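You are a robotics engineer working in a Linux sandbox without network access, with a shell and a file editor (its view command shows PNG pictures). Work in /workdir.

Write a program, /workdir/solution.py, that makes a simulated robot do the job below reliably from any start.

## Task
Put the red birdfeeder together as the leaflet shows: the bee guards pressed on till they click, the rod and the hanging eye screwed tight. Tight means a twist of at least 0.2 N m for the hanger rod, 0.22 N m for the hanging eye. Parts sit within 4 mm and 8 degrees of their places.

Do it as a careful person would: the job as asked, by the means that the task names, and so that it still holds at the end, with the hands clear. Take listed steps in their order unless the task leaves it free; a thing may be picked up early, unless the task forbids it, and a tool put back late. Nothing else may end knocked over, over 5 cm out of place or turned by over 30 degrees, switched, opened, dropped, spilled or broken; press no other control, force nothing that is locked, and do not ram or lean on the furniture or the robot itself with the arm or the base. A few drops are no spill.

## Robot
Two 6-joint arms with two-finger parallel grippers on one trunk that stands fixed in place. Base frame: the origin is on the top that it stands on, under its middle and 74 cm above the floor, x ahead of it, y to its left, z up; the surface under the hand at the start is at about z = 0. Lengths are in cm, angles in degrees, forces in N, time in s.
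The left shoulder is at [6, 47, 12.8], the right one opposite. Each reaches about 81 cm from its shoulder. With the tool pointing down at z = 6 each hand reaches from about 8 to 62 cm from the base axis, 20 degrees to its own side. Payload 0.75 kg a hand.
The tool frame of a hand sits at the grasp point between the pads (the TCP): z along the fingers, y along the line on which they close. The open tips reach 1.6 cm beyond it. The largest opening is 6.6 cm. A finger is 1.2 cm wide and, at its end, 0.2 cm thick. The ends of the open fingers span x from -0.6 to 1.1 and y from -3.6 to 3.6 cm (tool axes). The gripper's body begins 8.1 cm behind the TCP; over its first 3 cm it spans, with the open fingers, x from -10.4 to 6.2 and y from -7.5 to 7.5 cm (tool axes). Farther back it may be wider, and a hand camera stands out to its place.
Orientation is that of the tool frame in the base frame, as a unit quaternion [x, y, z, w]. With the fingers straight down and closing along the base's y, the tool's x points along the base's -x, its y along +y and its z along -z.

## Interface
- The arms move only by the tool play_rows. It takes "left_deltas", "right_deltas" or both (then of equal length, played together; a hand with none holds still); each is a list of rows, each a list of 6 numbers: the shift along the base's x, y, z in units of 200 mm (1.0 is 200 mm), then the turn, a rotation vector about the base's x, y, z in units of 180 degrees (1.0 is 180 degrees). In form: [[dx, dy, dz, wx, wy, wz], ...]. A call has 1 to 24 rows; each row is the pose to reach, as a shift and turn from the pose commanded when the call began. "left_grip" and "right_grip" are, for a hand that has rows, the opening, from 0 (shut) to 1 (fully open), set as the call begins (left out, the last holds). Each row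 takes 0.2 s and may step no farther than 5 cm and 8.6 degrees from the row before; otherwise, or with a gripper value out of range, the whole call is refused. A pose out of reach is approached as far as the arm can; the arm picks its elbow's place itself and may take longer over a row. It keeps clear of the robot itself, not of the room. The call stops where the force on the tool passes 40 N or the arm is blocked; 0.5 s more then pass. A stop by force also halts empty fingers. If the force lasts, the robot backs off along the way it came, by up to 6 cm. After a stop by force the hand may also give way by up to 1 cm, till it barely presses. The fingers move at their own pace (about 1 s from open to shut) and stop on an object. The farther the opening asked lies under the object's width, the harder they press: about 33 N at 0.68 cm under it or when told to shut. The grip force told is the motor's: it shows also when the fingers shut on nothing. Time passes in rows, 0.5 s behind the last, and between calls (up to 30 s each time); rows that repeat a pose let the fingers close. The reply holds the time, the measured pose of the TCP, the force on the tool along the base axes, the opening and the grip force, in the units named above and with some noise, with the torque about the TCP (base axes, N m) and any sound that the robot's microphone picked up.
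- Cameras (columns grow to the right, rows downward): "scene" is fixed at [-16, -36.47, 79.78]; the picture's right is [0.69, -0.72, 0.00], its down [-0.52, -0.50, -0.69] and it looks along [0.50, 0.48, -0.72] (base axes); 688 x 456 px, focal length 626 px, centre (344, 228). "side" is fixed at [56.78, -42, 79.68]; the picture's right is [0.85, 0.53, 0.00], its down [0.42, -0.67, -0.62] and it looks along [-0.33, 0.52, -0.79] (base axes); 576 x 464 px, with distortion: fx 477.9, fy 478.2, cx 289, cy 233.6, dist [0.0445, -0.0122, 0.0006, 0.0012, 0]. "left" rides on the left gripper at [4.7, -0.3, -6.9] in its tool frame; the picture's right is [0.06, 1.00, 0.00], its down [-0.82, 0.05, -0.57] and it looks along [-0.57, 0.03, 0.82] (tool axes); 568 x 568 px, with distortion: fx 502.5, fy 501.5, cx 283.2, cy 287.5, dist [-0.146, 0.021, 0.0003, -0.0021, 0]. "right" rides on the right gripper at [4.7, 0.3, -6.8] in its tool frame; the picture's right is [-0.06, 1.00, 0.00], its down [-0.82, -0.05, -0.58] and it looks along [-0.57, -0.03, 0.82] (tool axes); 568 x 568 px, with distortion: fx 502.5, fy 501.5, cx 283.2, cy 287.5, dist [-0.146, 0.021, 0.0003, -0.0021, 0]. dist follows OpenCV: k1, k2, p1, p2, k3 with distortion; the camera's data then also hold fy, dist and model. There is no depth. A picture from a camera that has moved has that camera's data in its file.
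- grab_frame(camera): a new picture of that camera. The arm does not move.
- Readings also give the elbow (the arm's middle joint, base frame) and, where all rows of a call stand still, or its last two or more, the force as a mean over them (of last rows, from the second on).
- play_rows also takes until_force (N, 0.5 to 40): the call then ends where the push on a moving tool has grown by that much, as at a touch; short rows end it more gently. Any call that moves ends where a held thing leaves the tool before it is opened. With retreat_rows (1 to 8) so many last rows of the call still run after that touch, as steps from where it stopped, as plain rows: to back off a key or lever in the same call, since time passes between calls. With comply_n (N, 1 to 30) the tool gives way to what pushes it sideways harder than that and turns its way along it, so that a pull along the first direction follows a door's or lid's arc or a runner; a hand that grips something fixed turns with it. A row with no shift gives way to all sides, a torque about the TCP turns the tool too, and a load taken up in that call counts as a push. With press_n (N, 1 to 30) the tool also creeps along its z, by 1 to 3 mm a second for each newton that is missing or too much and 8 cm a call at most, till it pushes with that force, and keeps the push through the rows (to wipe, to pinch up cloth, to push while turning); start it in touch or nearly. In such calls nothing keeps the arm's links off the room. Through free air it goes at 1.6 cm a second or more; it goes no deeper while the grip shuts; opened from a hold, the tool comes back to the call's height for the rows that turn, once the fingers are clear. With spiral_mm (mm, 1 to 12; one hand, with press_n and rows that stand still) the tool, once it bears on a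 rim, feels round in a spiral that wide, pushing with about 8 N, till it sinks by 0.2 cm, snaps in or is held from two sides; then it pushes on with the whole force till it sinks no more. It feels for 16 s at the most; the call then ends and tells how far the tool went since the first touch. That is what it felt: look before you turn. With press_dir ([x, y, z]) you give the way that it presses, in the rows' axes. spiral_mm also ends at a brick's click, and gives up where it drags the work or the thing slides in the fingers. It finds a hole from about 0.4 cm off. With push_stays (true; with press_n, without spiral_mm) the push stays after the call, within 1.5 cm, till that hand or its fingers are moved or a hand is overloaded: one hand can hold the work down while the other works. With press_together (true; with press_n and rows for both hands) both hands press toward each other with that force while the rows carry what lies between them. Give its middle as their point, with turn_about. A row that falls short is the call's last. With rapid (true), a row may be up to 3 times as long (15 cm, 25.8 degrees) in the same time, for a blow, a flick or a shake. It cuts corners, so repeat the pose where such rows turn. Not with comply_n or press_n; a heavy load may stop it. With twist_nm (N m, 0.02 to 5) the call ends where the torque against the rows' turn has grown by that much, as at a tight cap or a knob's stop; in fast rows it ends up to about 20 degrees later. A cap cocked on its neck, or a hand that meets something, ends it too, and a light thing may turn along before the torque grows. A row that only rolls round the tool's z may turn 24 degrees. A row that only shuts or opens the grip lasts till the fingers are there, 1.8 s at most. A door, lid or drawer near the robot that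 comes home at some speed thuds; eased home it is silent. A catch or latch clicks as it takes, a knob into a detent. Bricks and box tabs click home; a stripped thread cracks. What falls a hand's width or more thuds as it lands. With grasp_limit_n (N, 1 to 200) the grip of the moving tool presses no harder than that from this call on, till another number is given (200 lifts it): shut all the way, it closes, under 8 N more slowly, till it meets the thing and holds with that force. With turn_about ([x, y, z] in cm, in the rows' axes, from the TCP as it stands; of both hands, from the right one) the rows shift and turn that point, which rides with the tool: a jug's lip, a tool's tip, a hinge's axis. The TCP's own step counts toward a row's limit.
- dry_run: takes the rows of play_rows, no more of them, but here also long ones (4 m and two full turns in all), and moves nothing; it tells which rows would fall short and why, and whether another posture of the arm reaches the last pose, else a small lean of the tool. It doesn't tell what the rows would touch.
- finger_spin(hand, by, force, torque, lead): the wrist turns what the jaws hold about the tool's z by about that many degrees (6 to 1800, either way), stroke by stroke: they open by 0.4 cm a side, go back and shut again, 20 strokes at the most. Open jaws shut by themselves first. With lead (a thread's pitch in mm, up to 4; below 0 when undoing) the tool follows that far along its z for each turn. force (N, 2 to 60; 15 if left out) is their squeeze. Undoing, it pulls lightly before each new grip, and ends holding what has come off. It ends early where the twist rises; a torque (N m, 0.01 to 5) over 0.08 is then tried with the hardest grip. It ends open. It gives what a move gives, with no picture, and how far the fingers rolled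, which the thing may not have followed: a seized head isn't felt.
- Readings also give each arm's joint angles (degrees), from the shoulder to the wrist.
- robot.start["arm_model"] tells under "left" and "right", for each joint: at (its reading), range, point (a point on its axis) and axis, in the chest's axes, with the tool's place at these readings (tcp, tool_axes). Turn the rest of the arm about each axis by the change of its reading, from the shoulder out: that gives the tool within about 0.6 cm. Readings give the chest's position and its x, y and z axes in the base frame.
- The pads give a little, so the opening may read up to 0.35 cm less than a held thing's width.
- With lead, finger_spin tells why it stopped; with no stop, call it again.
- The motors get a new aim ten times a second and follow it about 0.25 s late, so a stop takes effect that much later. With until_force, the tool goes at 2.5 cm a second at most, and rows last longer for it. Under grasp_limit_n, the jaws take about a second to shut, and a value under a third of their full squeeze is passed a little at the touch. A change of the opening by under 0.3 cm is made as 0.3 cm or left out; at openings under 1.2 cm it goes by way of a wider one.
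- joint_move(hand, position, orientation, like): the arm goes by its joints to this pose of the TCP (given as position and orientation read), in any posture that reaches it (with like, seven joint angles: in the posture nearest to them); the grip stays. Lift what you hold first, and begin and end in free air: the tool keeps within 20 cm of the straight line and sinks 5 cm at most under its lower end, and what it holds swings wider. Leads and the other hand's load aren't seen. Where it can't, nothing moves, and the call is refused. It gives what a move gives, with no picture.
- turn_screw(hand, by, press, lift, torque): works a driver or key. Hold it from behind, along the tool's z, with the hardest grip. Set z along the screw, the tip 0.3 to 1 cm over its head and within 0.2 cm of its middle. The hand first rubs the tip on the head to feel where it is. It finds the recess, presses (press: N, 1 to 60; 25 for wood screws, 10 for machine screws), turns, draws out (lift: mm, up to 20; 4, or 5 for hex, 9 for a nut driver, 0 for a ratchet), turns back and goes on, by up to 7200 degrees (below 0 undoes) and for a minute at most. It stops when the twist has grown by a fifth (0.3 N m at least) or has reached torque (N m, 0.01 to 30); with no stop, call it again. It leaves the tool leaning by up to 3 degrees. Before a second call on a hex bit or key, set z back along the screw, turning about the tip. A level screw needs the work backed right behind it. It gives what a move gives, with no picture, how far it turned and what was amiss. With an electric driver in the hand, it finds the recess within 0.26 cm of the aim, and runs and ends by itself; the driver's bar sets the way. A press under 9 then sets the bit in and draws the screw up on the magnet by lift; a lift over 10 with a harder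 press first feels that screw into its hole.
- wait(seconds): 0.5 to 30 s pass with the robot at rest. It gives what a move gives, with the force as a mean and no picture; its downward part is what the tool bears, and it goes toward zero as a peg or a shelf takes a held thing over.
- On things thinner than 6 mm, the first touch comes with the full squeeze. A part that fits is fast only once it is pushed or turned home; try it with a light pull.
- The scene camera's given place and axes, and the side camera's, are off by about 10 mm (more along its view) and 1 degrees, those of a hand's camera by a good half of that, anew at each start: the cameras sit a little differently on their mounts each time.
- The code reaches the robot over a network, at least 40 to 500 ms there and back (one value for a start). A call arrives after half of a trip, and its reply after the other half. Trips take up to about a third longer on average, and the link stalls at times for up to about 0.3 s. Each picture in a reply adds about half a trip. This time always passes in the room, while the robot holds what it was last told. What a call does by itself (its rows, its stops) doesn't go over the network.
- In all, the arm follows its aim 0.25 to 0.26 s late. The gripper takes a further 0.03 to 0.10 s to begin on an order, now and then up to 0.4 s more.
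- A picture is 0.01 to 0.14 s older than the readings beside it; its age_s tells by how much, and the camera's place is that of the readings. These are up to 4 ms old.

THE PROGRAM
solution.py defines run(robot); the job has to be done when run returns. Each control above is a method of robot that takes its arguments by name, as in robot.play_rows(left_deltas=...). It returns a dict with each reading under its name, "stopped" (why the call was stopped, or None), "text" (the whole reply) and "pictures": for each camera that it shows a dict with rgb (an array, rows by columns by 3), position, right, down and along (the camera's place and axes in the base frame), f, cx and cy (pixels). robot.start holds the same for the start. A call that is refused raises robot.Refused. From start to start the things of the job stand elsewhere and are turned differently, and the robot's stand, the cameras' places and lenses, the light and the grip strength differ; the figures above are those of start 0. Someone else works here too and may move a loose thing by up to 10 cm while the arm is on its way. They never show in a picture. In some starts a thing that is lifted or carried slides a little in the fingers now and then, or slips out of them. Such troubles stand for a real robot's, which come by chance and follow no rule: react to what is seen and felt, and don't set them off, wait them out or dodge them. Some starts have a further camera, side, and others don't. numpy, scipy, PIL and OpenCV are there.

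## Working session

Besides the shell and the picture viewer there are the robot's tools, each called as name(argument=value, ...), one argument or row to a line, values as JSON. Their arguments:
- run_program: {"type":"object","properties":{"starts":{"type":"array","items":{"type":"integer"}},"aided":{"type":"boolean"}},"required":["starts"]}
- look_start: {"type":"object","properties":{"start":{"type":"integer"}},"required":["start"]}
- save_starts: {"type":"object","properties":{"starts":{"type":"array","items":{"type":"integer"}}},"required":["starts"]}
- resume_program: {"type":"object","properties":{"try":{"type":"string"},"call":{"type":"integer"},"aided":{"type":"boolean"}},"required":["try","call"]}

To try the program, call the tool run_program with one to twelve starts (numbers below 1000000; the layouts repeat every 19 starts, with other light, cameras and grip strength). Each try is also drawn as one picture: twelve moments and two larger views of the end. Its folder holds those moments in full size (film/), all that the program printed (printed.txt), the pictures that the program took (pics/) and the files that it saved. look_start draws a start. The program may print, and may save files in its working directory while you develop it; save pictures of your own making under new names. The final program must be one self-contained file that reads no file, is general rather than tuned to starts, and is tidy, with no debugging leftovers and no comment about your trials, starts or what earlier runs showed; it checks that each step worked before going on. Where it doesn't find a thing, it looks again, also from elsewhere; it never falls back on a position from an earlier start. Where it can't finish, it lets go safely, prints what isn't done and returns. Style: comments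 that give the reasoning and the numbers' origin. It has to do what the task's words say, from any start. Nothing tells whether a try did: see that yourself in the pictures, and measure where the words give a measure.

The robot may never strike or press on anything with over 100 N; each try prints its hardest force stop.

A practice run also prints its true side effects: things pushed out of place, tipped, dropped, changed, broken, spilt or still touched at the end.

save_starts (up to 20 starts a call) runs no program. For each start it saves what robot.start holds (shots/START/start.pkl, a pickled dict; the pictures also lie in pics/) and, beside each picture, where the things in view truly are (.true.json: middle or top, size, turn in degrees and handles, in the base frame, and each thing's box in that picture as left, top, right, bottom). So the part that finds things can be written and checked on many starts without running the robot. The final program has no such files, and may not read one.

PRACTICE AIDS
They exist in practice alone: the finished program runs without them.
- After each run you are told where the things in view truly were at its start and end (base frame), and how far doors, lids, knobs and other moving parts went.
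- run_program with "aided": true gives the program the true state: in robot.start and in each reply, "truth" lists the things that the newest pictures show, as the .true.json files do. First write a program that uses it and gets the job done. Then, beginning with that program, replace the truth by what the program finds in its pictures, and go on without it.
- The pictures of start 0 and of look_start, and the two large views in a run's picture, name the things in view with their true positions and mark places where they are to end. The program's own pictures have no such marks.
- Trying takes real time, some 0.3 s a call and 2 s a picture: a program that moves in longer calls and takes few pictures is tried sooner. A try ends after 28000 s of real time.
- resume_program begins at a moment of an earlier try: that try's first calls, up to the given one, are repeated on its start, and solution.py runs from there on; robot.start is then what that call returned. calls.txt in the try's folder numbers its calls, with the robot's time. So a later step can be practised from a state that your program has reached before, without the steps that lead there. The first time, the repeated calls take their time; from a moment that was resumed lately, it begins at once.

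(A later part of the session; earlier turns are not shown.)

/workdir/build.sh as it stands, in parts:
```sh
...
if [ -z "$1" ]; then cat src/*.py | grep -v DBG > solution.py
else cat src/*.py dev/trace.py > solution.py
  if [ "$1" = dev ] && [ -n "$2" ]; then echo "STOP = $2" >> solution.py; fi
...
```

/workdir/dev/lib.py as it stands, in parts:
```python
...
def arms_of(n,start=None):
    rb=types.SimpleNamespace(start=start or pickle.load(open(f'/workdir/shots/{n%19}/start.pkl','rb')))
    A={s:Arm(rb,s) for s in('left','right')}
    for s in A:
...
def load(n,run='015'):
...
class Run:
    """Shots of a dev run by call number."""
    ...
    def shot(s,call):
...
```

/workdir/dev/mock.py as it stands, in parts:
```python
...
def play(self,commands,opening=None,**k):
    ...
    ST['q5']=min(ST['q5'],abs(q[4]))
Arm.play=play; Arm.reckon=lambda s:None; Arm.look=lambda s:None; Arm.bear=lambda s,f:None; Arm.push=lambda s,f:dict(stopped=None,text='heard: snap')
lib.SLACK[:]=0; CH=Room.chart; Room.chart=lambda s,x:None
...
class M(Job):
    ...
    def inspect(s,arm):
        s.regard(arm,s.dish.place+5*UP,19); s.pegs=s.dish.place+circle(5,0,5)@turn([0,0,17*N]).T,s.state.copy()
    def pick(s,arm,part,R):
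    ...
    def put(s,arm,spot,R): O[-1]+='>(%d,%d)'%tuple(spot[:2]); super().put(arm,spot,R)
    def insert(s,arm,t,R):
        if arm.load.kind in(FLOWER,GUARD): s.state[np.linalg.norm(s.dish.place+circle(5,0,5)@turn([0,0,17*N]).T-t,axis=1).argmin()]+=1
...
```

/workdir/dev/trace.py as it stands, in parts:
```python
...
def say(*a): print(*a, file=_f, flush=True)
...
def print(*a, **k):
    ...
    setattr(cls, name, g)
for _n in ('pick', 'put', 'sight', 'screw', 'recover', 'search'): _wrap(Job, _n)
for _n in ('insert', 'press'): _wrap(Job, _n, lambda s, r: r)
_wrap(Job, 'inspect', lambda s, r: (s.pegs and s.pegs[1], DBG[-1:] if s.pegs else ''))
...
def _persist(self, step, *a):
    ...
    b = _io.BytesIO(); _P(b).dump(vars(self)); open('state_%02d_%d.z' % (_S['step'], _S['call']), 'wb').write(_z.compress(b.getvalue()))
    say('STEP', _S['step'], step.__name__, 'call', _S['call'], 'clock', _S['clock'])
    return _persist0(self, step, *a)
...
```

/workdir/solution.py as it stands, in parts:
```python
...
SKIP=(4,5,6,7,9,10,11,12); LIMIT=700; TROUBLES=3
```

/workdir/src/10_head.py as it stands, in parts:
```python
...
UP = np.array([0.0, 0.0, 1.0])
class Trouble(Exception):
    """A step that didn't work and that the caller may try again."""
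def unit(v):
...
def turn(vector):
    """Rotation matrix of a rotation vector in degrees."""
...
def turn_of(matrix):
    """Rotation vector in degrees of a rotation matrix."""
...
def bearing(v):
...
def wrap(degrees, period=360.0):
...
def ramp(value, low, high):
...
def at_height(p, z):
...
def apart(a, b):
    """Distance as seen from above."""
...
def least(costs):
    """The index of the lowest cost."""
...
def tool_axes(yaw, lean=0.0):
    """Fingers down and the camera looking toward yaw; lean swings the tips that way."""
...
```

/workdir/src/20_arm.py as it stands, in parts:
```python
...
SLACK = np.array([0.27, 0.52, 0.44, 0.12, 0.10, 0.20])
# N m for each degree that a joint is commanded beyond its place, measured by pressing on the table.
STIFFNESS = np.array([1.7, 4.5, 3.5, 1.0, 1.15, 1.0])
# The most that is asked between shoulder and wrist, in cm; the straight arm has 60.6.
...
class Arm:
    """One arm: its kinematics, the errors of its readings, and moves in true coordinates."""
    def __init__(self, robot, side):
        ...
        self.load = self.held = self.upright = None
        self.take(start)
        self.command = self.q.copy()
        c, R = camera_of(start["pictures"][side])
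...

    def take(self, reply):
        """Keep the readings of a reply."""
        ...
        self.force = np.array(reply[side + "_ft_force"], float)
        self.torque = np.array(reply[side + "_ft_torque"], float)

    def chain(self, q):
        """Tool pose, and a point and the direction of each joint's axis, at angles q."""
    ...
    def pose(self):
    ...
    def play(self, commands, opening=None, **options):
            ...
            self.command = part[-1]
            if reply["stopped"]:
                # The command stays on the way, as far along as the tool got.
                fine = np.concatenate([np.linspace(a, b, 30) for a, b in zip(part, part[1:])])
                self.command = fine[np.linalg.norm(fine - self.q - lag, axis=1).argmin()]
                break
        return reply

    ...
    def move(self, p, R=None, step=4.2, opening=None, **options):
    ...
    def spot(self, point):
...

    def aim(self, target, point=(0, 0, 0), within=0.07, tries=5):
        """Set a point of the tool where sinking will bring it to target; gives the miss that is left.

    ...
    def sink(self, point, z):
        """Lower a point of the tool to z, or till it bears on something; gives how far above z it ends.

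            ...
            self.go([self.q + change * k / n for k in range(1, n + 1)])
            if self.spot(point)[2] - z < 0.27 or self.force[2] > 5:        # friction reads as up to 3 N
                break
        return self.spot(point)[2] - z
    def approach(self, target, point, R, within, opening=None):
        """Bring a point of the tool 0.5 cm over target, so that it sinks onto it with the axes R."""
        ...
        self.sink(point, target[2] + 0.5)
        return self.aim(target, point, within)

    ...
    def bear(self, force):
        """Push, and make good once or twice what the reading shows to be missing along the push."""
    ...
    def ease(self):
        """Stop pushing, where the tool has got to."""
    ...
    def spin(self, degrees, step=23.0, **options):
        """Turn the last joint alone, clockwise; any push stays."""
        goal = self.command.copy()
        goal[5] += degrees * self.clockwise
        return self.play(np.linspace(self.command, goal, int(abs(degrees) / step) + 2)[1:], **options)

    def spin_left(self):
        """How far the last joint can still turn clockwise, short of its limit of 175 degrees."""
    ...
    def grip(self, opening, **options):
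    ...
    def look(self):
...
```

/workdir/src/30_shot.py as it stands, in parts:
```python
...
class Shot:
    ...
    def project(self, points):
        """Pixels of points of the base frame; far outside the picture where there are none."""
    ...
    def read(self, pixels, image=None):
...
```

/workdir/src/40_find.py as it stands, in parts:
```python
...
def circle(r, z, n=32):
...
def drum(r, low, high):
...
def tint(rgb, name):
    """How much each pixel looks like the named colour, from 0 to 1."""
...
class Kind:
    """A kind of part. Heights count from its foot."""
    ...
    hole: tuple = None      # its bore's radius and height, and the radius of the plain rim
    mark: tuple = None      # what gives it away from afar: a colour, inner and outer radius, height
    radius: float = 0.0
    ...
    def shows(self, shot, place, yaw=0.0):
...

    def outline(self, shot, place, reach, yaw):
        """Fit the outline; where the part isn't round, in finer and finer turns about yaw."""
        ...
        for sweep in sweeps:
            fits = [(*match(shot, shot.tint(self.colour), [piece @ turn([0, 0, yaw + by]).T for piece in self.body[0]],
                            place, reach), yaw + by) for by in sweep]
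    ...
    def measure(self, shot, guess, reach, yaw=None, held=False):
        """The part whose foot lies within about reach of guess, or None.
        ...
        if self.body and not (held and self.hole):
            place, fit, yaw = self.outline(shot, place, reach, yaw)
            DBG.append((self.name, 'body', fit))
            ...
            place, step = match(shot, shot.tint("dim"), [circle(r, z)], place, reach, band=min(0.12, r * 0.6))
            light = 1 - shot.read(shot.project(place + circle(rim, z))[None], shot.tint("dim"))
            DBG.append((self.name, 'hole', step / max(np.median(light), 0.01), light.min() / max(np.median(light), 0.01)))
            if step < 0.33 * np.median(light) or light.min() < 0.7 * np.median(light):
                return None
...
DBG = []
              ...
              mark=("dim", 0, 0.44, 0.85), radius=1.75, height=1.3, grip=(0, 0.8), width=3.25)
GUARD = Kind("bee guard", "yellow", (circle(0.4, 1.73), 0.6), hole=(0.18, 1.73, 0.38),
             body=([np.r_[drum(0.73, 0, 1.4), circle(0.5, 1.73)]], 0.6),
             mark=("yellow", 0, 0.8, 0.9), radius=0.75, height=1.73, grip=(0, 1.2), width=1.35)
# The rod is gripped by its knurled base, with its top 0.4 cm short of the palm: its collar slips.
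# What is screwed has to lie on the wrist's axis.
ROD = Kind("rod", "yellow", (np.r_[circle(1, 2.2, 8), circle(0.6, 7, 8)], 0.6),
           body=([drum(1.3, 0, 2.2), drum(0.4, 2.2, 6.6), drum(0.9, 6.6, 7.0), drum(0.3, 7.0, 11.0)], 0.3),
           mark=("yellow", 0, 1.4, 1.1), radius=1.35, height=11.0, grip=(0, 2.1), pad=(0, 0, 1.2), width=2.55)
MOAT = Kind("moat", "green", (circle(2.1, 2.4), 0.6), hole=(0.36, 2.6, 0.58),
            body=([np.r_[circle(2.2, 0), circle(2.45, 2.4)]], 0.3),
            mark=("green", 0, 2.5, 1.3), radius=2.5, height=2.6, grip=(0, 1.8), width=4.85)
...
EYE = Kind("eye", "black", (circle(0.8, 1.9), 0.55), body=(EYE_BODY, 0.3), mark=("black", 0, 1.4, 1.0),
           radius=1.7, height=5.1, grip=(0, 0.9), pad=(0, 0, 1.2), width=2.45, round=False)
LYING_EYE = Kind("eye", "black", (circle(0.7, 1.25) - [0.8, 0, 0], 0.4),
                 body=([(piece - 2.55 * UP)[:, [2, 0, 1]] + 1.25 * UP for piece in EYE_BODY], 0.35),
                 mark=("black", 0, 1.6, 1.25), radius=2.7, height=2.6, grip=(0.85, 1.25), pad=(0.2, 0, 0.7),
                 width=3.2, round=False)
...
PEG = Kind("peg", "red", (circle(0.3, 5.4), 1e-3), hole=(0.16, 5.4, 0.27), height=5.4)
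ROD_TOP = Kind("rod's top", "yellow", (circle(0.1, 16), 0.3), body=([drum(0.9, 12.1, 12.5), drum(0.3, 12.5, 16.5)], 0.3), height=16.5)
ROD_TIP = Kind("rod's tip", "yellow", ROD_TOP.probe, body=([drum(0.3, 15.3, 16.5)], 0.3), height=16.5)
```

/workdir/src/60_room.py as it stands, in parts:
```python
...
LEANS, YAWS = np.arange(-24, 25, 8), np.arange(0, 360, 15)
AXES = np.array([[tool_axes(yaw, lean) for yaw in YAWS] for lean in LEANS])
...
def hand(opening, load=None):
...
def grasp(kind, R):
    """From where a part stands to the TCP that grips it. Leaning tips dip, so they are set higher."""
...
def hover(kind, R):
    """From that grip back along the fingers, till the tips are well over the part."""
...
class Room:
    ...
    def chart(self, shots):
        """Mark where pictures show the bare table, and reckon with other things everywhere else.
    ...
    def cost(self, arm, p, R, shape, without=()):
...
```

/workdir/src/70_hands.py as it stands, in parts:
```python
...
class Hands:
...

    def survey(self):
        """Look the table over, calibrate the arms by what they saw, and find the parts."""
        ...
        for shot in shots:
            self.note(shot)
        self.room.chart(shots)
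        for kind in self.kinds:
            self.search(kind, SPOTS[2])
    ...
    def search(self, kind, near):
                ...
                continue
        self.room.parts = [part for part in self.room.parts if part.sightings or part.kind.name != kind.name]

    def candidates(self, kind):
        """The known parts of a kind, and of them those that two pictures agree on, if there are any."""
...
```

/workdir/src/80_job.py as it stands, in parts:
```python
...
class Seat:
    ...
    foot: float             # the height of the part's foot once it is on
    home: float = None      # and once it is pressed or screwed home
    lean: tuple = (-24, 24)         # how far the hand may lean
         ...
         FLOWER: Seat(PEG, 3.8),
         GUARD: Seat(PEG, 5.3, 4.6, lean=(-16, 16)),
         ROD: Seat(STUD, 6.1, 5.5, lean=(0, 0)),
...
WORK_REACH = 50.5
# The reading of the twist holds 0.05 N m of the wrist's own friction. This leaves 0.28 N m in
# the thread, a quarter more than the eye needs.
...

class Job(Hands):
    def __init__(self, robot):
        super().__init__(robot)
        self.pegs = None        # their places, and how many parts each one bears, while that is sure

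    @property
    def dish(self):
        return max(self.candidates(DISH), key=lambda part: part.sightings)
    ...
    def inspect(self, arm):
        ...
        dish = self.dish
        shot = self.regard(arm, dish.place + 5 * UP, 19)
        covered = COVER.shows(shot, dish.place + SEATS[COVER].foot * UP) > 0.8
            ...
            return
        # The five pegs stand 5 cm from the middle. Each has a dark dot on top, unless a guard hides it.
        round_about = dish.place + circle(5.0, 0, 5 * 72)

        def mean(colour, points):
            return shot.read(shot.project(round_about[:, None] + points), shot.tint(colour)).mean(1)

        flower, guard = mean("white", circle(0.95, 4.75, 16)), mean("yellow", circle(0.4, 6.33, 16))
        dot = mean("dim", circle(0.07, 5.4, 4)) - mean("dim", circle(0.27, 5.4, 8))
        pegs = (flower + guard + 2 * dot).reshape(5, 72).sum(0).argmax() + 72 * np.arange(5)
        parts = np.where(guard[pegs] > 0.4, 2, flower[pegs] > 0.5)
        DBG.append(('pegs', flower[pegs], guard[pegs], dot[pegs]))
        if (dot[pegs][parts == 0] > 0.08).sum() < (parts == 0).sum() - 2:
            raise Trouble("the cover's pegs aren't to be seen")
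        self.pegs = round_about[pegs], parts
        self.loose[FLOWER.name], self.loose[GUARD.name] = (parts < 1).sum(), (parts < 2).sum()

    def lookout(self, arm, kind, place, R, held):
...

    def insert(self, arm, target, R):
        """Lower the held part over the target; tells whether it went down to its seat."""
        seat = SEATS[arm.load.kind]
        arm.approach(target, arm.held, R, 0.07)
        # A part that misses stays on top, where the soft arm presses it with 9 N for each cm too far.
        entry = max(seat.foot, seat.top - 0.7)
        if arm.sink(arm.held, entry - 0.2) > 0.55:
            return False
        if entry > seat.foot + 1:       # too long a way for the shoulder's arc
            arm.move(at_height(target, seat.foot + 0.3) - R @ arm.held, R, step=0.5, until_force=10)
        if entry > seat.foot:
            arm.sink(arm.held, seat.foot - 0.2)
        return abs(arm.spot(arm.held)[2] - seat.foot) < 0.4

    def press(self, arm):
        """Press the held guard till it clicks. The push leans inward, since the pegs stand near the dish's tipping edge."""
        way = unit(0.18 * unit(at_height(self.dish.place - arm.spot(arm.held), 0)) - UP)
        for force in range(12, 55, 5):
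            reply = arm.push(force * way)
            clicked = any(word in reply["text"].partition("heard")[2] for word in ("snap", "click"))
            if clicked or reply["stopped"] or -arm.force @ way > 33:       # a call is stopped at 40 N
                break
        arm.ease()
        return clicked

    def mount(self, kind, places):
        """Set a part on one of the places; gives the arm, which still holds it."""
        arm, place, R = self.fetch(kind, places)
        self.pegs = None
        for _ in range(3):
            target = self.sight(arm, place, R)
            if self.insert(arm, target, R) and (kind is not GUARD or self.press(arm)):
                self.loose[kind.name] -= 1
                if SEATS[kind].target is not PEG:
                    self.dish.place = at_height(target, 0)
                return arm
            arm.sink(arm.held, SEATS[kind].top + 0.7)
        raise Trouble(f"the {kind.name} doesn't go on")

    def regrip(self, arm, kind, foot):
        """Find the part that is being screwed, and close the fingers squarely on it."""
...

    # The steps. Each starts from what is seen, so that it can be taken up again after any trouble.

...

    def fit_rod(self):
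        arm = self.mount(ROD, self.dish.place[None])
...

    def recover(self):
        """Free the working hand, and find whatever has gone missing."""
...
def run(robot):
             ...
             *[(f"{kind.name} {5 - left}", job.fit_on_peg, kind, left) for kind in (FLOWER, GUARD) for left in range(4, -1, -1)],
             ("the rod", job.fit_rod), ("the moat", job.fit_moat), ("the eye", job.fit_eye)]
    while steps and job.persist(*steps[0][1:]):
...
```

```bash
cd /workdir; cat > dev/ed.py <<'P'
def sub(f,a,b):
    f='/workdir/'+(f if '/' in f else __import__('glob').glob(f'/workdir/src/{f}*')[0][9:]); s=open(f).read(); assert s.count(a)==1,(f,a[:80],s.count(a)); open(f,'w').write(s.replace(a,b))
def between(f,a,b,new):
    f='/workdir/'+(f if '/' in f else __import__('glob').glob(f'/workdir/src/{f}*')[0][9:]); s=open(f).read(); assert s.count(a)==1,(f,a,s.count(a)); i=s.index(a); j=s.index(b,i) if b else len(s); open(f,'w').write(s[:i]+new+s[j:])
P
cd dev; python3 - <<'P'
from ed import *
sub('20','measured by pressing on the table.\nSTIFFNESS = np.array([1.7, 4.5, 3.5, 1.0, 1.15, 1.0])','measured by pressing.\nSTIFFNESS = np.array([2.0, 4.3, 4.3, 1.3, 1.6, 1.3])')
sub('20','''        self.take(start)
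''','''        self.clicks = 0
        self.take(start)
''')
sub('20','''        self.torque = np.array(reply[side + "_ft_torque"], float)
''','''        self.torque = np.array(reply[side + "_ft_torque"], float)
        self.clicks += any(word in reply["text"].partition("heard")[2] for word in ("snap", "click"))
''')
sub('20','''            if reply["stopped"]:
                # The command stays on the way, as far along as the tool got.
                fine = np.concatenate([np.linspace(a, b, 30) for a, b in zip(part, part[1:])])
                self.command = fine[np.linalg.norm(fine - self.q - lag, axis=1).argmin()]
                break
''','''            if reply["stopped"] and "until_force" in options:
                # The command stays on the way, as far along as the tool got.
                fine = np.concatenate([np.linspace(a, b, 30) for a, b in zip(part, part[1:])])
                self.command = fine[np.linalg.norm(fine - self.q - lag, axis=1).argmin()]
            elif reply["stopped"]:
                # Any other stop makes the measured pose the commanded one, which ends any push.
                self.command, self.strain, self.trail = self.q.copy(), np.zeros(6), np.zeros(6)
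            if reply["stopped"]:
                break
''')
sub('20','''            if self.spot(point)[2] - z < 0.27 or self.force[2] > 5:        # friction reads as up to 3 N
''','''            if abs(self.spot(point)[2] - z) < 0.27 or self.force[2] > 7:        # friction reads as up to 3 N
''')
sub('20','''        """Lower a point of the tool to z, or till it bears on something; gives how far above z it ends.''','''        """Take a point of the tool to the height z, or down onto what it meets; gives how far above z it ends.''')
sub('20','within=0.07, tries=5','within, tries=5'); sub('20','point=(0, 0, 0), within','point, within')
sub('20','''        """Turn the last joint alone, clockwise; any push stays."""
        goal = self.command.copy()
        goal[5] += degrees * self.clockwise
        return self.play(np.linspace(self.command, goal, int(abs(degrees) / step) + 2)[1:], **options)
''','''        """Turn the last joint alone, clockwise; any push stays."""
        goal = self.command.copy()
        goal[5] += degrees * self.clockwise
        return self.play(np.linspace(self.command, goal, int(abs(degrees) / step) + 2)[1:], **options)
''')
# finding
sub('40','''    mark: tuple = None ''','''    close: list = None      # the piece of its outline to go by between the fingers
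    mark: tuple = None ''')
sub('40','def outline(self, shot, place, reach, yaw):','def outline(self, shot, shape, place, reach, yaw):')
sub('40','for piece in self.body[0]],','for piece in shape],')
sub('40','self.outline(shot, place, reach, yaw)','self.outline(shot, held and self.close or self.body[0], place, reach, yaw)')
sub('40','''            light = 1 - shot.read(shot.project(place + circle(rim, z))[None], shot.tint("dim"))
''','''            around = shot.project(place + circle(rim, z))[None]
            light, finger = 1 - shot.read(around, shot.tint("dim")), shot.read(around, shot.tint("black")).mean() > 0.5
''')
sub('40','light.min() < 0.7 * np.median(light):','light.min() < 0.7 * np.median(light) or finger:')
between('40','# The rod is gripped','MOAT =','''# The rod is gripped by its knurled base, with its top 0.4 cm short of the palm: its collar slips.
# What is screwed has to lie on the wrist's axis. The knurl mirrors what is around, the face above it doesn't.
ROD = Kind("rod", "yellow", (np.r_[circle(1, 2.2, 8), circle(0.6, 7.2, 8)], 0.6), close=[circle(1.32, 2.08)],
           body=([drum(1.3, 0, 2.2), drum(0.4, 2.2, 6.8), drum(0.9, 6.8, 7.2), drum(0.3, 7.2, 11.0)], 0.4),
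           mark=("yellow", 0, 1.4, 1.1), radius=1.35, height=11.0, grip=(0, 2.1), pad=(0, 0, 1.2), width=2.55)
''')
sub('40','[drum(0.9, 12.1, 12.5), drum(0.3, 12.5, 16.5)]','[drum(0.9, 12.3, 12.7), drum(0.3, 12.7, 16.5)]')
# hands
sub('70','''            self.note(shot)
        self.room.chart(shots)''','''            self.note(shot)
        self.weed()
        self.room.chart(shots)''')
sub('70','''        self.room.parts = [part for part in self.room.parts if part.sightings or part.kind.name != kind.name]
''','''        self.room.parts = [part for part in self.room.parts if part.sightings or part.kind.name != kind.name]
        self.weed()
''')
sub('70','''    def survey(self):''','''    def weed(self):
        """Where more parts were seen than there should be, keep the best attested."""
        for kind in self.kinds:
            for part in sorted(self.known(kind), key=lambda part: -part.sightings - part.fit)[self.loose[kind.name]:]:
                self.room.parts.remove(part)

    def survey(self):''')
# job
sub('80','GUARD: Seat(PEG, 5.3, 4.6, lean','GUARD: Seat(PEG, 4.7, lean')
sub('80','# and once it is pressed or screwed home','# and once it is screwed home')
between('80','# The reading of the twist','\n\nclass Job','''# The reading of the twist holds 0.06 N m of the wrist's own friction and 0.02 N m of noise.
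# This leaves about 0.29 N m in the thread, a third more than the eye needs.
TIGHT = 0.35
TIP = np.array([0.3, 0, 1.6])       # the middle of the shut fingertips, in the tool frame
UPRIGHT = AXES[LEANS == 0][0]
''')
sub('80','''        self.pegs = None        # their places, and how many parts each one bears, while that is sure
''','''        self.pegs = None        # their places, and how many parts each one bears, while that is sure
        self.first_peg = 0.0    # its bearing, by which the pegs keep their order while the cover turns a little
        self.pressed = 0        # the guards are pressed in that order
''')
sub('80','dish.place + 5 * UP, 19)','dish.place + 5 * UP, 22)')
between('80','        # The five pegs stand','        DBG.append((\'pegs\'','''        # The five pegs stand 5 cm from the middle. Each has a dark dot on top, unless a guard hides it.
        # Glare makes the red cover as pale as a flower, but only a flower has an edge.
        round_about = dish.place + circle(5.0, 0, 360)
        pale = shot.rgb[..., 2] / (shot.rgb[..., 0] + 0.1) * ramp(shot.rgb[..., 0], 0.35, 0.5)

        def around(image, r, z):
            return shot.read(shot.project(round_about[:, None] + circle(r, z, 16)), image)

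        flower = np.median(around(pale, 1.25, 4.9) - around(pale, 2.05, 4.9), 1)
        guard = around(shot.tint("yellow"), 0.4, 6.4).mean(1)
        dot = (around(shot.tint("dim"), 0.07, PEG.height) - around(shot.tint("dim"), 0.27, PEG.height)).mean(1)
        best = (flower + guard + 2 * dot).reshape(5, 72).sum(0).argmax()
        self.first_peg += wrap(best - self.first_peg, 72)
        pegs = (round(self.first_peg) + 72 * np.arange(5)) % 360
        parts = np.where(guard[pegs] > 0.4, 2, flower[pegs] > 0.25)
''')
between('80','    def insert(','    # The steps.','''    def insert(self, arm, target, R):
        """Lower the held part over the target; tells whether it went down to its seat."""
        seat = SEATS[arm.load.kind]
        arm.approach(target, arm.held, R, 0.08)
        # A part that misses stays on top, where the soft arm presses it with 9 N for each cm too far.
        entry = max(seat.foot, seat.top - 0.75)
        if arm.sink(arm.held, entry - 0.2) > 0.55:
            return False
        if entry > seat.foot + 1:       # too long a way for the shoulder's arc
            arm.move(at_height(target, seat.foot + 0.3) - R @ arm.held, R, step=0.5, until_force=10)
        if entry > seat.foot:
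            arm.sink(arm.held, seat.foot - 0.2)
        return abs(arm.spot(arm.held)[2] - seat.foot) < 0.4

    def mount(self, kind, places):
        """Set a part on one of the places; gives the arm, which still holds it."""
        arm, place, R = self.fetch(kind, places)
        self.pegs = None
        for _ in range(3):
            target = self.sight(arm, place, R)
            if self.insert(arm, target, R):
                self.loose[kind.name] -= 1
                self.room.top = max(self.room.top, SEATS[kind].foot + kind.height)
                if SEATS[kind].target is not PEG:
                    self.dish.place = at_height(target, 0)
                return arm
            arm.sink(arm.held, SEATS[kind].top + 0.7)
        raise Trouble(f"the {kind.name} doesn't go on")

    def return_to(self, arm, kind):
        """Take the open hand down to a part that already sits on its thread."""
        R = AXES[least(self.fits(arm, kind, self.dish.place[None], [])[0])]
        foot = self.dish.place + SEATS[kind].foot * UP
        self.travel(arm, foot + grasp(kind, R) + hover(kind, R), R, 6.6)
        seen = kind.measure(arm.look(), foot, 2.0)
        if not seen:
            self.dish.sightings = 0
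            raise Trouble(f"the {kind.name} isn't where it was")
        self.dish.place = at_height(seen.place, 0)
        R = R if kind.round else turn([0, 0, wrap(seen.yaw - bearing(-R[:, 0]), 180)]) @ R
        arm.approach(seen.place + kind.grip[1] * UP, kind.pad, R, 0.3, kind.opening)

    def regrip(self, arm, kind, foot):
        """Find the part on its thread between the open fingers, and close them squarely on it."""
        yaw = bearing(-arm.pose()[1][:, 0])
        seen = kind.measure(arm.look(), at_height(self.dish.place, foot), 0.8, yaw, held=True)
        if not seen:
            raise Trouble(f"the {kind.name} isn't between the fingers")
        self.dish.place = at_height(seen.place, 0)
        target, R = seen.place + kind.grip[1] * UP, tool_axes(yaw if kind.round else seen.yaw)
        if apart(target, arm.spot(kind.pad)) > 0.15 or np.linalg.norm(turn_of(R @ arm.pose()[1].T)[:2]) > 1.2:
            arm.approach(target, kind.pad, R, 0.1)
        if abs(arm.spot(kind.pad)[2] - target[2]) > 0.15:
            arm.sink(kind.pad, target[2])
        arm.grip(0)
        if abs(arm.width - kind.width) > 0.35:
            raise Trouble(f"the fingers didn't close on the {kind.name} as they should")

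    def tighten(self, arm):
        """Turn on in small steps and read the twist at rest; tells whether it gets tight in this stroke.

        Only the table's friction holds the feeder, with 0.02 N m for each N of push. That spares the
        thread; where the feeder turns along too early, the push is raised.
        """
        for push in (17, 21, 25):
            arm.bear(-push * UP)
            twists = []
            while len(twists) < 7 and arm.spin_left() > 5:
                arm.spin(5, step=2.5)
                twists.append(arm.torque[2])
                if twists[-1] > TIGHT + 0.03 or sum(twists[-2:]) > 2 * TIGHT:
                    return True
            if max(twists, default=0) < 0.12:
                break
        return False

    def screw(self, arm, kind):
        """Screw the part in the hand tight: quick strokes run the thread down till the twist rises."""
        seat, turned = SEATS[kind], 0.0
        period = 10 if kind.round else 180      # the eye's ring has to pass between the fingers
        for _ in range(20):
            arm.load, stroke = None, arm.spin_left()
            arm.bear(-12 * UP)
            snug = arm.spin(stroke - 60, twist_nm=0.15)["stopped"] or arm.torque[2] > 0.17
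            tight = snug and self.tighten(arm)
            turned += stroke - arm.spin_left()
            arm.ease()
            arm.grip(kind.opening)
            if tight:
                arm.move(arm.pose()[0] + hover(kind, arm.pose()[1]), step=2.0)
                return
            arm.spin(-((330 - arm.spin_left()) // period * period))
            self.regrip(arm, kind, max(seat.foot - turned / 3600, seat.home))        # the pitch is 1 mm
        raise Trouble(f"the {kind.name} doesn't get tight")

''')
between('80','    def fit_rod(','    def recover(','''    def press_guard(self):
        """Press the next guard with the shut fingertips till it clicks; between the pads it would slide first."""
        if not self.pegs:
            self.inspect(self.main)
        foot = self.pegs[0][self.pressed] + SEATS[GUARD].foot * UP
        p = foot + (GUARD.height + 3.5) * UP - UPRIGHT @ TIP
        a, yaw = least([self.room.cost(arm, p, UPRIGHT, hand(0)) + 0.5 * (arm is not self.busy) for arm in self.arms])
        arm, R = self.arms[a], UPRIGHT[yaw]
        self.travel(arm, p[yaw], R, 0)
        guard = GUARD.measure(arm.look(), foot, 1.2)
        if not guard:
            raise Trouble("the bee guard isn't on its peg")
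        top, clicks = guard.place + GUARD.height * UP, arm.clicks
        arm.approach(top, TIP, R, 0.12)
        arm.sink(TIP, top[2] - 0.2)
        # The push leans inward, since the pegs stand near the dish's tipping edge.
        way = unit(0.12 * unit(at_height(self.dish.place - top, 0)) - UP)
        for force in range(15, 60, 4):
            stopped = arm.push(force * way)["stopped"]
            # A call is stopped at 40 N, and the click takes 0.1 cm: tips that sink more have slid off.
            if arm.clicks > clicks or stopped or -arm.force @ way > 34 or arm.spot(TIP)[2] < top[2] - 0.5:
                break
        arm.ease()
        arm.sink(TIP, top[2] + 1)
        if arm.clicks == clicks:
            raise Trouble("the bee guard didn't click")
        self.pressed += 1

    def screw_on(self, kind):
        if self.loose[kind.name]:
            arm = self.mount(kind, self.dish.place[None])
        else:
            arm = self.main
            self.return_to(arm, kind)
            self.regrip(arm, kind, (SEATS[kind].foot + SEATS[kind].home) / 2)
        self.screw(arm, kind)

    def fit_moat(self):
        self.room.top = ROD_TOP.height
        if self.loose[MOAT.name]:
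            arm = self.mount(MOAT, self.dish.place[None])
            self.release(arm)
            self.loose[MOAT.name] = int(MOAT.shows(arm.look(), self.dish.place + SEATS[MOAT].foot * UP) < 0.5)
        if self.loose[MOAT.name]:
            raise Trouble("the moat isn't on the rod")

    def fit_eye(self):
        part = self.loose[EYE.name] and self.candidates(EYE)[0]
        if part and part.kind is LYING_EYE:
            onward = self.routes(EYE, self.dish.place[None], part)[2]
            if not self.carry(part, onward, 9, stand=True):
                # Lay it down afresh, where the tilted hand has room for it.
                self.carry(part, lambda spots: self.room.holds(self.main, LYING_EYE, spots, [part], TILTED)[:, 0])
                if not self.carry(part, onward, stand=True):
                    raise Trouble("there is no room to stand the eye up")
        self.screw_on(EYE)

''')
sub('80','''             ("the rod", job.fit_rod),''','''             *[(f"pressing bee guard {n}", job.press_guard) for n in range(1, 6)],
             ("the rod", job.screw_on, ROD),''')
sub('dev/trace.py',"for _n in ('insert', 'press')","for _n in ('insert', 'tighten')")
sub('dev/trace.py',"'screw', 'recover'","'screw', 'return_to', 'recover'")
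sub('dev/trace.py',"    say('STEP'","    if SKIP and step.__name__ == 'press_guard': self.pressed = int(self.pegs[1].argmax())\n    say('STEP'")
P
cd ..; sed -n 60,90p dev/mock.py; grep -n "text" runs/017_start24/log.txt | head -2; python3 -c "
import pickle; s=pickle.load(open('runs/017_start24/start.pkl','rb')); print(s.keys()); print(repr(s['text'][:300]))"
```

```text
        except Trouble as e: O.append('TROUBLE '+str(e)); traceback.print_exc(limit=-3) if len(sys.argv)==2 else 0; return False
def mk(robot):
    global J; J=M(robot); return J
lib.Job=mk
for N in [int(a) for a in sys.argv[1:]] or range(19):
    T=layout(N); CL=[t for t in T if t['name'] not in K]; O=[]; ST=dict(gap=(99,),mast=(99,),step='',rows=0,n=0,q5=99)
    if not any('leaflet' in t['name'] for t in CL): ST['noleaf']=1
    t0=time.time(); lib.print=lambda *a:None
    try: lib.run(types.SimpleNamespace(start=pickle.load(open(f'/workdir/shots/{N}/start.pkl','rb')),Refused=Refused))
    except AssertionError as e: O.append('missing %s'%e)
    print(N,ST['n'],ST['gap'],ST['mast'],'q5 %d'%ST['q5'],ST['rows'],'%.0fs'%(time.time()-t0),*O,flush=True)
dict_keys(['stopped', 'text', 'clock', 'left_position', 'left_orientation', 'left_ft_force', 'left_ft_torque', 'left_grip_width', 'left_finger_force', 'left_joint angles', 'left_elbow', 'right_position', 'right_orientation', 'right_ft_force', 'right_ft_torque', 'right_grip_width', 'right_finger_force', 'right_joint angles', 'right_elbow', 'chest position', 'chest axes', 'truth', 'pictures', 'arm_model'])
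'clock: 0.0\nleft_position: [34.56, 6.55, 21.39]\nleft_orientation: [0.004, 1.0, 0.009, -0.007]\nleft_ft_force: [-0.4, -0.4, 0.0]\nleft_ft_torque: [0.02, -0.04, 0.01]\nleft_grip_width: 6.61\nleft_finger_force: 0.1\nleft_joint angles: [54.8, 31.0, 0.0, 47.6, 0.1, 102.7, 54.3]\nleft_elbow: [17.88, 30.21, 35.42'
```

```bash
cd /workdir/dev; python3 - <<'P'
from ed import *
sub('80','arm.spin(stroke - 60, twist_nm','arm.spin(stroke, twist_nm')
sub('dev/mock.py',"Arm.push=lambda s,f:dict(stopped=None,text='heard: snap')","Arm.push=lambda s,f:(setattr(s,'clicks',s.clicks+1),dict(stopped=None))[1]; Kind.shows=lambda *a:2")
sub('dev/mock.py',"s.dish.place+5*UP,19)","s.dish.place+5*UP,22)")
sub('dev/lib.py',"    A={s:Arm(rb,s)","    rb.start.setdefault('text','')\n    A={s:Arm(rb,s)")
P
OMP_NUM_THREADS=1 timeout 500 python3 mock.py 3 1 2>&1 | cut -c1-330 | tail -12
cat > v7.py <<'P'
from lib import *
for n in (19,20,24,27,29):
    r=Run(f'017_start{n}'); c=[c for c,m in r.meta.items() if m['tag'].startswith('regard<inspect')][-1]; S=r.shot(c)
    t=[t for t in S.meta['truth'] if t['name']=='bee guard' and t['centre'][2]>4][0]; DBG.clear()
    g=GUARD.measure(S,at_height(t['centre'],4.7),1.2); print(n,g and g.place,t['centre'],[(d[1],np.round(d[2:],2)) for d in DBG])
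P
OMP_NUM_THREADS=1 python3 v7.py
```

```text
3 17 (4.3, 'juicing bowl', 'bee guard') (1.4, 'flower') q5 6 1982 6s Rdi>(33,-6) Lco+8 Lfl+16 Rfl Rfl Rfl Rfl Rbe Rbe Rbe Rbe Rbe Lro>(20,0) Rro Lmo+24 Rey-32>(18,-6) Rey
1 19 (3.4, 'juicing bowl', 'flower') (1.1, 'bee guard') q5 20 2053 8s Rdi>(38,-10) Lco>(18,12) Rco+8 Rfl Rfl Rfl Rfl Rfl Rbe Rbe-8 Rbe Rbe Rbe Lro>(24,0) Rro Lmo>(26,0) Rmo Rey-32>(50,-28) Rey
19 [25.22 16.87  4.7 ] [25.1, 16.8, 5.5] [('body', array([0.88])), ('hole', array([0.85, 0.99], dtype=float32)), ('probe', array([1.67], dtype=float32))]
20 [ 35.85 -15.23   4.7 ] [35.9, -15.2, 5.5] [('body', array([0.94])), ('hole', array([0.76, 0.99], dtype=float32)), ('probe', array([1.67], dtype=float32))]
24 [32.1   8.16  4.7 ] [32.7, 8.2, 5.5] [('body', array([0.93])), ('hole', array([0.77, 0.97], dtype=float32)), ('probe', array([1.67], dtype=float32))]
27 None [26.2, 15.4, 5.5] [('body', array([0.94])), ('hole', array([0.74, 1.  ], dtype=float32)), ('probe', array([0.99], dtype=float32))]
29 None [30.3, 3.9, 5.5] [('body', array([0.67])), ('hole', array([0.47, 0.19], dtype=float32))]
```

```bash
cd /workdir/dev; python3 - <<'P'
from ed import *
sub('40','(circle(0.4, 1.73), 0.6)','(circle(0.4, 1.73), 0.35)')
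sub('80','guard[pegs] > 0.4,','guard[pegs] > 0.25,')
P
cd ..; EXTRA="SKIP=(4,5,6,7,9,10,11,12,14,15,16,17); LIMIT=850; TROUBLES=3" ./build.sh dev; (cd dev; OMP_NUM_THREADS=1 nohup python3 mock.py > /tmp/mock.txt 2>&1 &)
```

```text
(no output)
```

run_program(
  starts=[21,22,23,26,28,30],
  aided=true,
)

```text
start 21: the program ran to its end; ended at 654 s after 430 calls; force stops 0; side effects: none; picture: runs/018_start21/film.png
truly, at the start (base frame, cm): nectar dish middle [33.9, 16.2, 3.4], turned -91.0 degrees; feeder cover middle [26.8, 39.5, 1.5], turned 95.0 degrees; feeder flower middle [12.1, 11.0, 0.7], turned -159.0 degrees; feeder flower middle [25.2, -10.2, 0.7], turned -69.0 degrees; feeder flower middle [21.0, 1.3, 0.7], turned -84.0 degrees; feeder flower middle [16.6, -10.1, 0.7], turned 29.0 degrees; feeder flower middle [52.3, -2.3, 0.7], turned -8.0 degrees; ant moat middle [39.5, 50.4, 1.3], turned 84.0 degrees; bee guard middle [29.2, -22.4, 0.9], turned -17.0 degrees; bee guard middle [15.7, 5.5, 0.9], turned 27.0 degrees; bee guard middle [20.2, 14.9, 0.9], turned -82.0 degrees; bee guard middle [31.9, -4.8, 0.9], turned 33.0 degrees; bee guard middle [50.9, 4.2, 0.9], turned -161.0 degrees; hanger rod middle [50.5, 30.4, 5.5], turned 114.0 degrees; hanging eye middle [49.3, 21.4, 1.2], turned -89.0 degrees; foam sieve middle [24.0, -28.0, 1.4], turned -90.0 degrees
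truly, at the end (base frame, cm): nectar dish middle [33.7, 16.1, 3.4], turned -106.0 degrees; feeder cover middle [33.7, 16.1, 4.1], turned 50.0 degrees; feeder flower middle [12.1, 11.0, 0.7], turned -159.0 degrees; feeder flower middle [37.5, 12.8, 4.5], turned -57.0 degrees; feeder flower middle [21.0, 1.3, 0.7], turned -84.0 degrees; feeder flower middle [16.6, -10.1, 0.7], turned 29.0 degrees; feeder flower middle [45.8, 1.8, 0.7], turned -4.0 degrees; ant moat middle [33.7, 16.1, 14.0], turned 36.0 degrees; bee guard middle [29.2, -22.4, 0.9], turned -17.0 degrees; bee guard middle [15.7, 5.5, 0.9], turned 27.0 degrees; bee guard middle [20.2, 14.9, 0.9], turned -82.0 degrees; bee guard middle [37.5, 12.9, 5.5], turned 36.0 degrees; bee guard middle [46.6, 10.1, 0.9], turned 169.0 degrees; hanger rod middle [33.7, 16.1, 11.0], turned 115.0 degrees; hanging eye middle [33.7, 16.1, 17.9], turned -64.0 degrees; juicer base middle [34.0, -58.0, 7.6], turned -90.0 degrees

start 22: the program ran to its end; ended at 618 s after 398 calls; force stops 0; side effects: none; picture: runs/018_start22/film.png
truly, at the start (base frame, cm): nectar dish middle [34.0, -3.0, 3.4], turned -90.0 degrees; feeder cover middle [35.4, 23.7, 1.5], turned 17.0 degrees; feeder flower middle [21.4, -32.7, 0.7], turned -59.0 degrees; feeder flower middle [50.9, -36.1, 0.7], turned -110.0 degrees; feeder flower middle [40.0, -29.9, 0.7], turned -28.0 degrees; feeder flower middle [49.8, 4.4, 0.7], turned -94.0 degrees; feeder flower middle [9.3, -11.2, 0.7], turned 71.0 degrees; ant moat middle [58.3, 25.7, 1.3], turned 166.0 degrees; bee guard middle [26.8, -41.4, 0.9], turned -83.0 degrees; bee guard middle [46.0, -30.0, 0.9], turned 94.0 degrees; bee guard middle [17.1, -18.4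, 0.9], turned 111.0 degrees; bee guard middle [7.3, -31.3, 0.9], turned 144.0 degrees; bee guard middle [40.2, -21.1, 0.9], turned -54.0 degrees; hanger rod middle [48.6, 15.0, 5.5], turned 119.0 degrees; hanging eye middle [19.1, -7.8, 1.2], turned -59.0 degrees; foam sieve middle [24.0, -48.0, 1.4], turned -90.0 degrees
truly, at the end (base frame, cm): nectar dish middle [30.8, 4.6, 3.4], turned -137.0 degrees; feeder cover middle [30.7, 4.5, 4.1], turned -45.0 degrees; feeder flower middle [21.4, -32.7, 0.7], turned -59.0 degrees; feeder flower middle [50.9, -36.1, 0.7], turned -110.0 degrees; feeder flower middle [27.2, 1.0, 4.5], turned -81.0 degrees; feeder flower middle [49.8, 4.4, 0.7], turned -94.0 degrees; feeder flower middle [9.3, -11.2, 0.7], turned 71.0 degrees; ant moat middle [30.7, 4.5, 14.0], turned 101.0 degrees; bee guard middle [26.8, -41.4, 0.9], turned -83.0 degrees; bee guard middle [46.0, -30.0, 0.9], turned 94.0 degrees; bee guard middle [17.1, -18.4, 0.9], turned 111.0 degrees; bee guard middle [7.3, -31.3, 0.9], turned 144.0 degrees; bee guard middle [27.2, 1.0, 5.5], turned -84.0 degrees; hanger rod middle [30.8, 4.6, 11.0], turned 29.0 degrees; hanging eye middle [30.7, 4.6, 17.9], turned -79.0 degrees; purple arched cover middle [34.0, 46.4, 1.9], turned -140.0 degrees

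start 23: the program ran to its end; ended at 630 s after 392 calls; force stops 0; side effects: none; picture: runs/018_start23/film.png
truly, at the start (base frame, cm): nectar dish middle [31.3, 5.5, 3.4], turned -94.0 degrees; feeder cover middle [25.7, 30.6, 1.5], turned 74.0 degrees; feeder flower middle [25.5, -27.9, 0.7], turned -174.0 degrees; feeder flower middle [14.5, -17.7, 0.7], turned 34.0 degrees; feeder flower middle [13.6, -1.8, 0.7], turned 125.0 degrees; feeder flower middle [57.6, -23.4, 0.7], turned -17.0 degrees; feeder flower middle [48.7, -8.6, 0.7], turned -140.0 degrees; ant moat middle [48.3, 35.3, 1.3], turned 144.0 degrees; bee guard middle [33.7, -10.9, 0.9], turned -16.0 degrees; bee guard middle [16.3, -31.8, 0.9], turned 63.0 degrees; bee guard middle [30.7, -16.6, 0.9], turned -124.0 degrees; bee guard middle [33.6, -26.6, 0.9], turned 66.0 degrees; bee guard middle [46.4, -3.4, 0.9], turned -6.0 degrees; hanger rod middle [47.2, 20.8, 5.5], turned 106.0 degrees; hanging eye middle [47.1, 4.1, 1.2], turned -100.0 degrees; birdfeeder leaflet middle [64.2, 10.6, 13.3], turned -88.0 degrees
truly, at the end (base frame, cm): nectar dish middle [30.0, 7.7, 3.4], turned -180.0 degrees; feeder cover middle [30.0, 7.7, 4.1], turned -27.0 degrees; feeder flower middle [25.5, -27.9, 0.7], turned -174.0 degrees; feeder flower middle [14.5, -17.7, 0.7], turned 34.0 degrees; feeder flower middle [13.6, -1.8, 0.7], turned 125.0 degrees; feeder flower middle [25.1, 8.4, 4.5], turned -72.0 degrees; feeder flower middle [48.7, -8.6, 0.7], turned -140.0 degrees; ant moat middle [29.9, 7.6, 14.0], turned 36.0 degrees; bee guard middle [33.7, -10.9, 0.9], turned -16.0 degrees; bee guard middle [16.3, -31.8, 0.9], turned 63.0 degrees; bee guard middle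 [30.7, -16.6, 0.9], turned -124.0 degrees; bee guard middle [25.0, 8.4, 5.5], turned -6.0 degrees; bee guard middle [46.4, -3.4, 0.9], turned -6.0 degrees; hanger rod middle [30.0, 7.7, 11.0], turned -9.0 degrees; hanging eye middle [30.0, 7.7, 17.9], turned -106.0 degrees; red round cover middle [34.0, 47.5, 1.9], turned -90.0 degrees

start 26: the program ran to its end; ended at 533 s after 365 calls; force stops 0; side effects: none; picture: runs/018_start26/film.png
truly, at the start (base frame, cm): nectar dish middle [29.7, 6.8, 3.4], turned -99.0 degrees; feeder cover middle [15.0, 29.4, 1.5], turned -18.0 degrees; feeder flower middle [11.9, -10.9, 0.7], turned -52.0 degrees; feeder flower middle [41.8, -13.5, 0.7], turned 0.0 degrees; feeder flower middle [21.2, -16.6, 0.7], turned -34.0 degrees; feeder flower middle [49.4, -19.5, 0.7], turned 101.0 degrees; feeder flower middle [34.5, -20.7, 0.7], turned -32.0 degrees; ant moat middle [57.3, 25.4, 1.3], turned 153.0 degrees; bee guard middle [18.0, -22.4, 0.9], turned 146.0 degrees; bee guard middle [45.5, 9.9, 0.9], turned -27.0 degrees; bee guard middle [36.7, -26.2, 0.9], turned -41.0 degrees; bee guard middle [40.7, -21.2, 0.9], turned -145.0 degrees; bee guard middle [15.5, -17.8, 0.9], turned -140.0 degrees; hanger rod middle [48.9, 17.8, 5.5], turned 98.0 degrees; hanging eye middle [31.1, -13.7, 1.2], turned 41.0 degrees; juicing bowl middle [39.5, -41.4, 3.1], turned -90.0 degrees
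truly, at the end (base frame, cm): nectar dish middle [28.7, 7.6, 3.4], turned -169.0 degrees; feeder cover middle [28.7, 7.7, 4.1], turned -88.0 degrees; feeder flower middle [11.9, -10.9, 0.7], turned -52.0 degrees; feeder flower middle [41.8, -13.5, 0.7], turned 0.0 degrees; feeder flower middle [21.2, -16.6, 0.7], turned -34.0 degrees; feeder flower middle [23.7, 7.5, 4.5], turned 2.0 degrees; feeder flower middle [34.5, -20.7, 0.7], turned -32.0 degrees; ant moat middle [28.6, 7.7, 14.0], turned 39.0 degrees; bee guard middle [18.0, -22.4, 0.9], turned 146.0 degrees; bee guard middle [23.7, 7.5, 5.5], turned -96.0 degrees; bee guard middle [40.7, -21.2, 0.9], turned -145.0 degrees; bee guard middle [15.5, -17.8, 0.9], turned -140.0 degrees; hanger rod middle [28.7, 7.7, 11.0], turned -45.0 degrees; hanging eye middle [28.7, 7.7, 17.9], turned -131.0 degrees; red round cover middle [34.0, 47.5, 1.9], turned -90.0 degrees; juicing bowl middle [39.5, -41.4, 3.1], turned -90.0 degrees

start 28: the program ran to its end; ended at 811 s after 549 calls; force stops 0; side effects: none; picture: runs/018_start28/film.png
truly, at the start (base frame, cm): nectar dish middle [34.0, 7.0, 3.4], turned -90.0 degrees; feeder cover middle [16.2, 30.8, 1.5], turned 164.0 degrees; feeder flower middle [16.8, 6.5, 0.7], turned 49.0 degrees; feeder flower middle [27.0, -12.2, 0.7], turned -169.0 degrees; feeder flower middle [52.5, -14.6, 0.7], turned 15.0 degrees; feeder flower middle [13.2, -8.9, 0.7], turned -110.0 degrees; feeder flower middle [38.6, 21.4, 0.7], turned 136.0 degrees; ant moat middle [36.2, 37.1, 1.3], turned 83.0 degrees; bee guard middle [46.7, -17.2, 0.9], turned -14.0 degrees; bee guard middle [43.8, -24.3, 0.9], turned -12.0 degrees; bee guard middle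 [40.2, -6.4, 0.9], turned 32.0 degrees; bee guard middle [16.1, -15.8, 0.9], turned 105.0 degrees; bee guard middle [49.9, 15.1, 0.9], turned 101.0 degrees; hanger rod middle [45.8, 25.3, 5.5], turned 104.0 degrees; hanging eye middle [9.0, -15.8, 1.2], turned -84.0 degrees; birdfeeder leaflet middle [63.8, 11.1, 13.3], turned -91.0 degrees
truly, at the end (base frame, cm): nectar dish middle [33.6, 7.6, 3.4], turned 74.0 degrees; feeder cover middle [33.6, 7.6, 4.1], turned -33.0 degrees; feeder flower middle [16.8, 6.5, 0.7], turned 49.0 degrees; feeder flower middle [38.3, 9.4, 4.4], turned -3.0 degrees; feeder flower middle [27.9, -4.0, 0.7], turned 59.0 degrees; feeder flower middle [13.2, -8.9, 0.7], turned -110.0 degrees; feeder flower middle [38.6, 21.4, 0.7], turned 136.0 degrees; ant moat middle [33.6, 7.6, 14.0], turned -139.0 degrees; bee guard middle [46.7, -17.2, 0.9], turned -14.0 degrees; bee guard middle [38.3, 9.4, 5.5], turned 175.0 degrees; bee guard middle [16.1, -15.8, 0.9], turned 105.0 degrees; bee guard middle [49.9, 15.1, 0.9], turned 101.0 degrees; hanger rod middle [33.6, 7.6, 11.0], turned -128.0 degrees; hanging eye middle [33.6, 7.6, 17.9], turned 128.0 degrees; juicing bowl middle [39.5, -41.3, 3.1], turned -90.0 degrees; juice beaker middle [24.0, -47.5, 3.5], turned -90.0 degrees

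start 30: the program ran to its end; ended at 442 s after 307 calls; force stops 0; side effects: none; picture: runs/018_start30/film.png
truly, at the start (base frame, cm): nectar dish middle [34.0, 2.0, 3.4], turned -90.0 degrees; feeder cover middle [23.8, 23.1, 1.5], turned 74.0 degrees; feeder flower middle [19.3, 9.2, 0.7], turned -27.0 degrees; feeder flower middle [32.1, -11.9, 0.7], turned -168.0 degrees; feeder flower middle [42.2, -22.0, 0.7], turned 15.0 degrees; feeder flower middle [51.6, -25.1, 0.7], turned 118.0 degrees; feeder flower middle [17.6, -22.3, 0.7], turned 11.0 degrees; ant moat middle [46.7, 39.3, 1.3], turned 13.0 degrees; bee guard middle [49.5, -18.2, 0.9], turned -26.0 degrees; bee guard middle [13.9, -6.8, 0.9], turned -136.0 degrees; bee guard middle [49.7, 5.4, 0.9], turned -177.0 degrees; bee guard middle [44.0, -31.3, 0.9], turned 166.0 degrees; bee guard middle [49.4, -2.7, 0.9], turned 85.0 degrees; hanger rod middle [40.0, 20.8, 5.5], turned 80.0 degrees; hanging eye middle [30.4, -21.3, 1.2], turned 171.0 degrees; birdfeeder leaflet middle [64.0, 10.5, 13.3], turned -85.0 degrees
truly, at the end (base frame, cm): nectar dish middle [32.1, 5.1, 3.4], turned -161.0 degrees; feeder cover middle [32.1, 5.0, 4.1], turned 3.0 degrees; feeder flower middle [19.3, 9.2, 0.7], turned -27.0 degrees; feeder flower middle [32.1, -11.9, 0.7], turned -168.0 degrees; feeder flower middle [42.2, -22.0, 0.7], turned 15.0 degrees; feeder flower middle [27.5, 3.2, 4.5], turned 60.0 degrees; feeder flower middle [17.6, -22.3, 0.7], turned 11.0 degrees; ant moat middle [32.1, 5.1, 14.0], turned -74.0 degrees; bee guard middle [49.5, -18.2, 0.9], turned -26.0 degrees; bee guard middle [13.9, -6.8, 0.9], turned -136.0 degrees; bee guard middle [49.7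, 5.4, 0.9], turned -177.0 degrees; bee guard middle [27.5, 3.3, 5.5], turned 129.0 degrees; bee guard middle [49.4, -2.7, 0.9], turned 85.0 degrees; hanger rod middle [32.1, 5.1, 11.0], turned -2.0 degrees; hanging eye middle [30.4, -21.3, 1.2], turned 171.0 degrees; red round cover middle [34.0, 42.5, 1.9], turned -90.0 degrees
```

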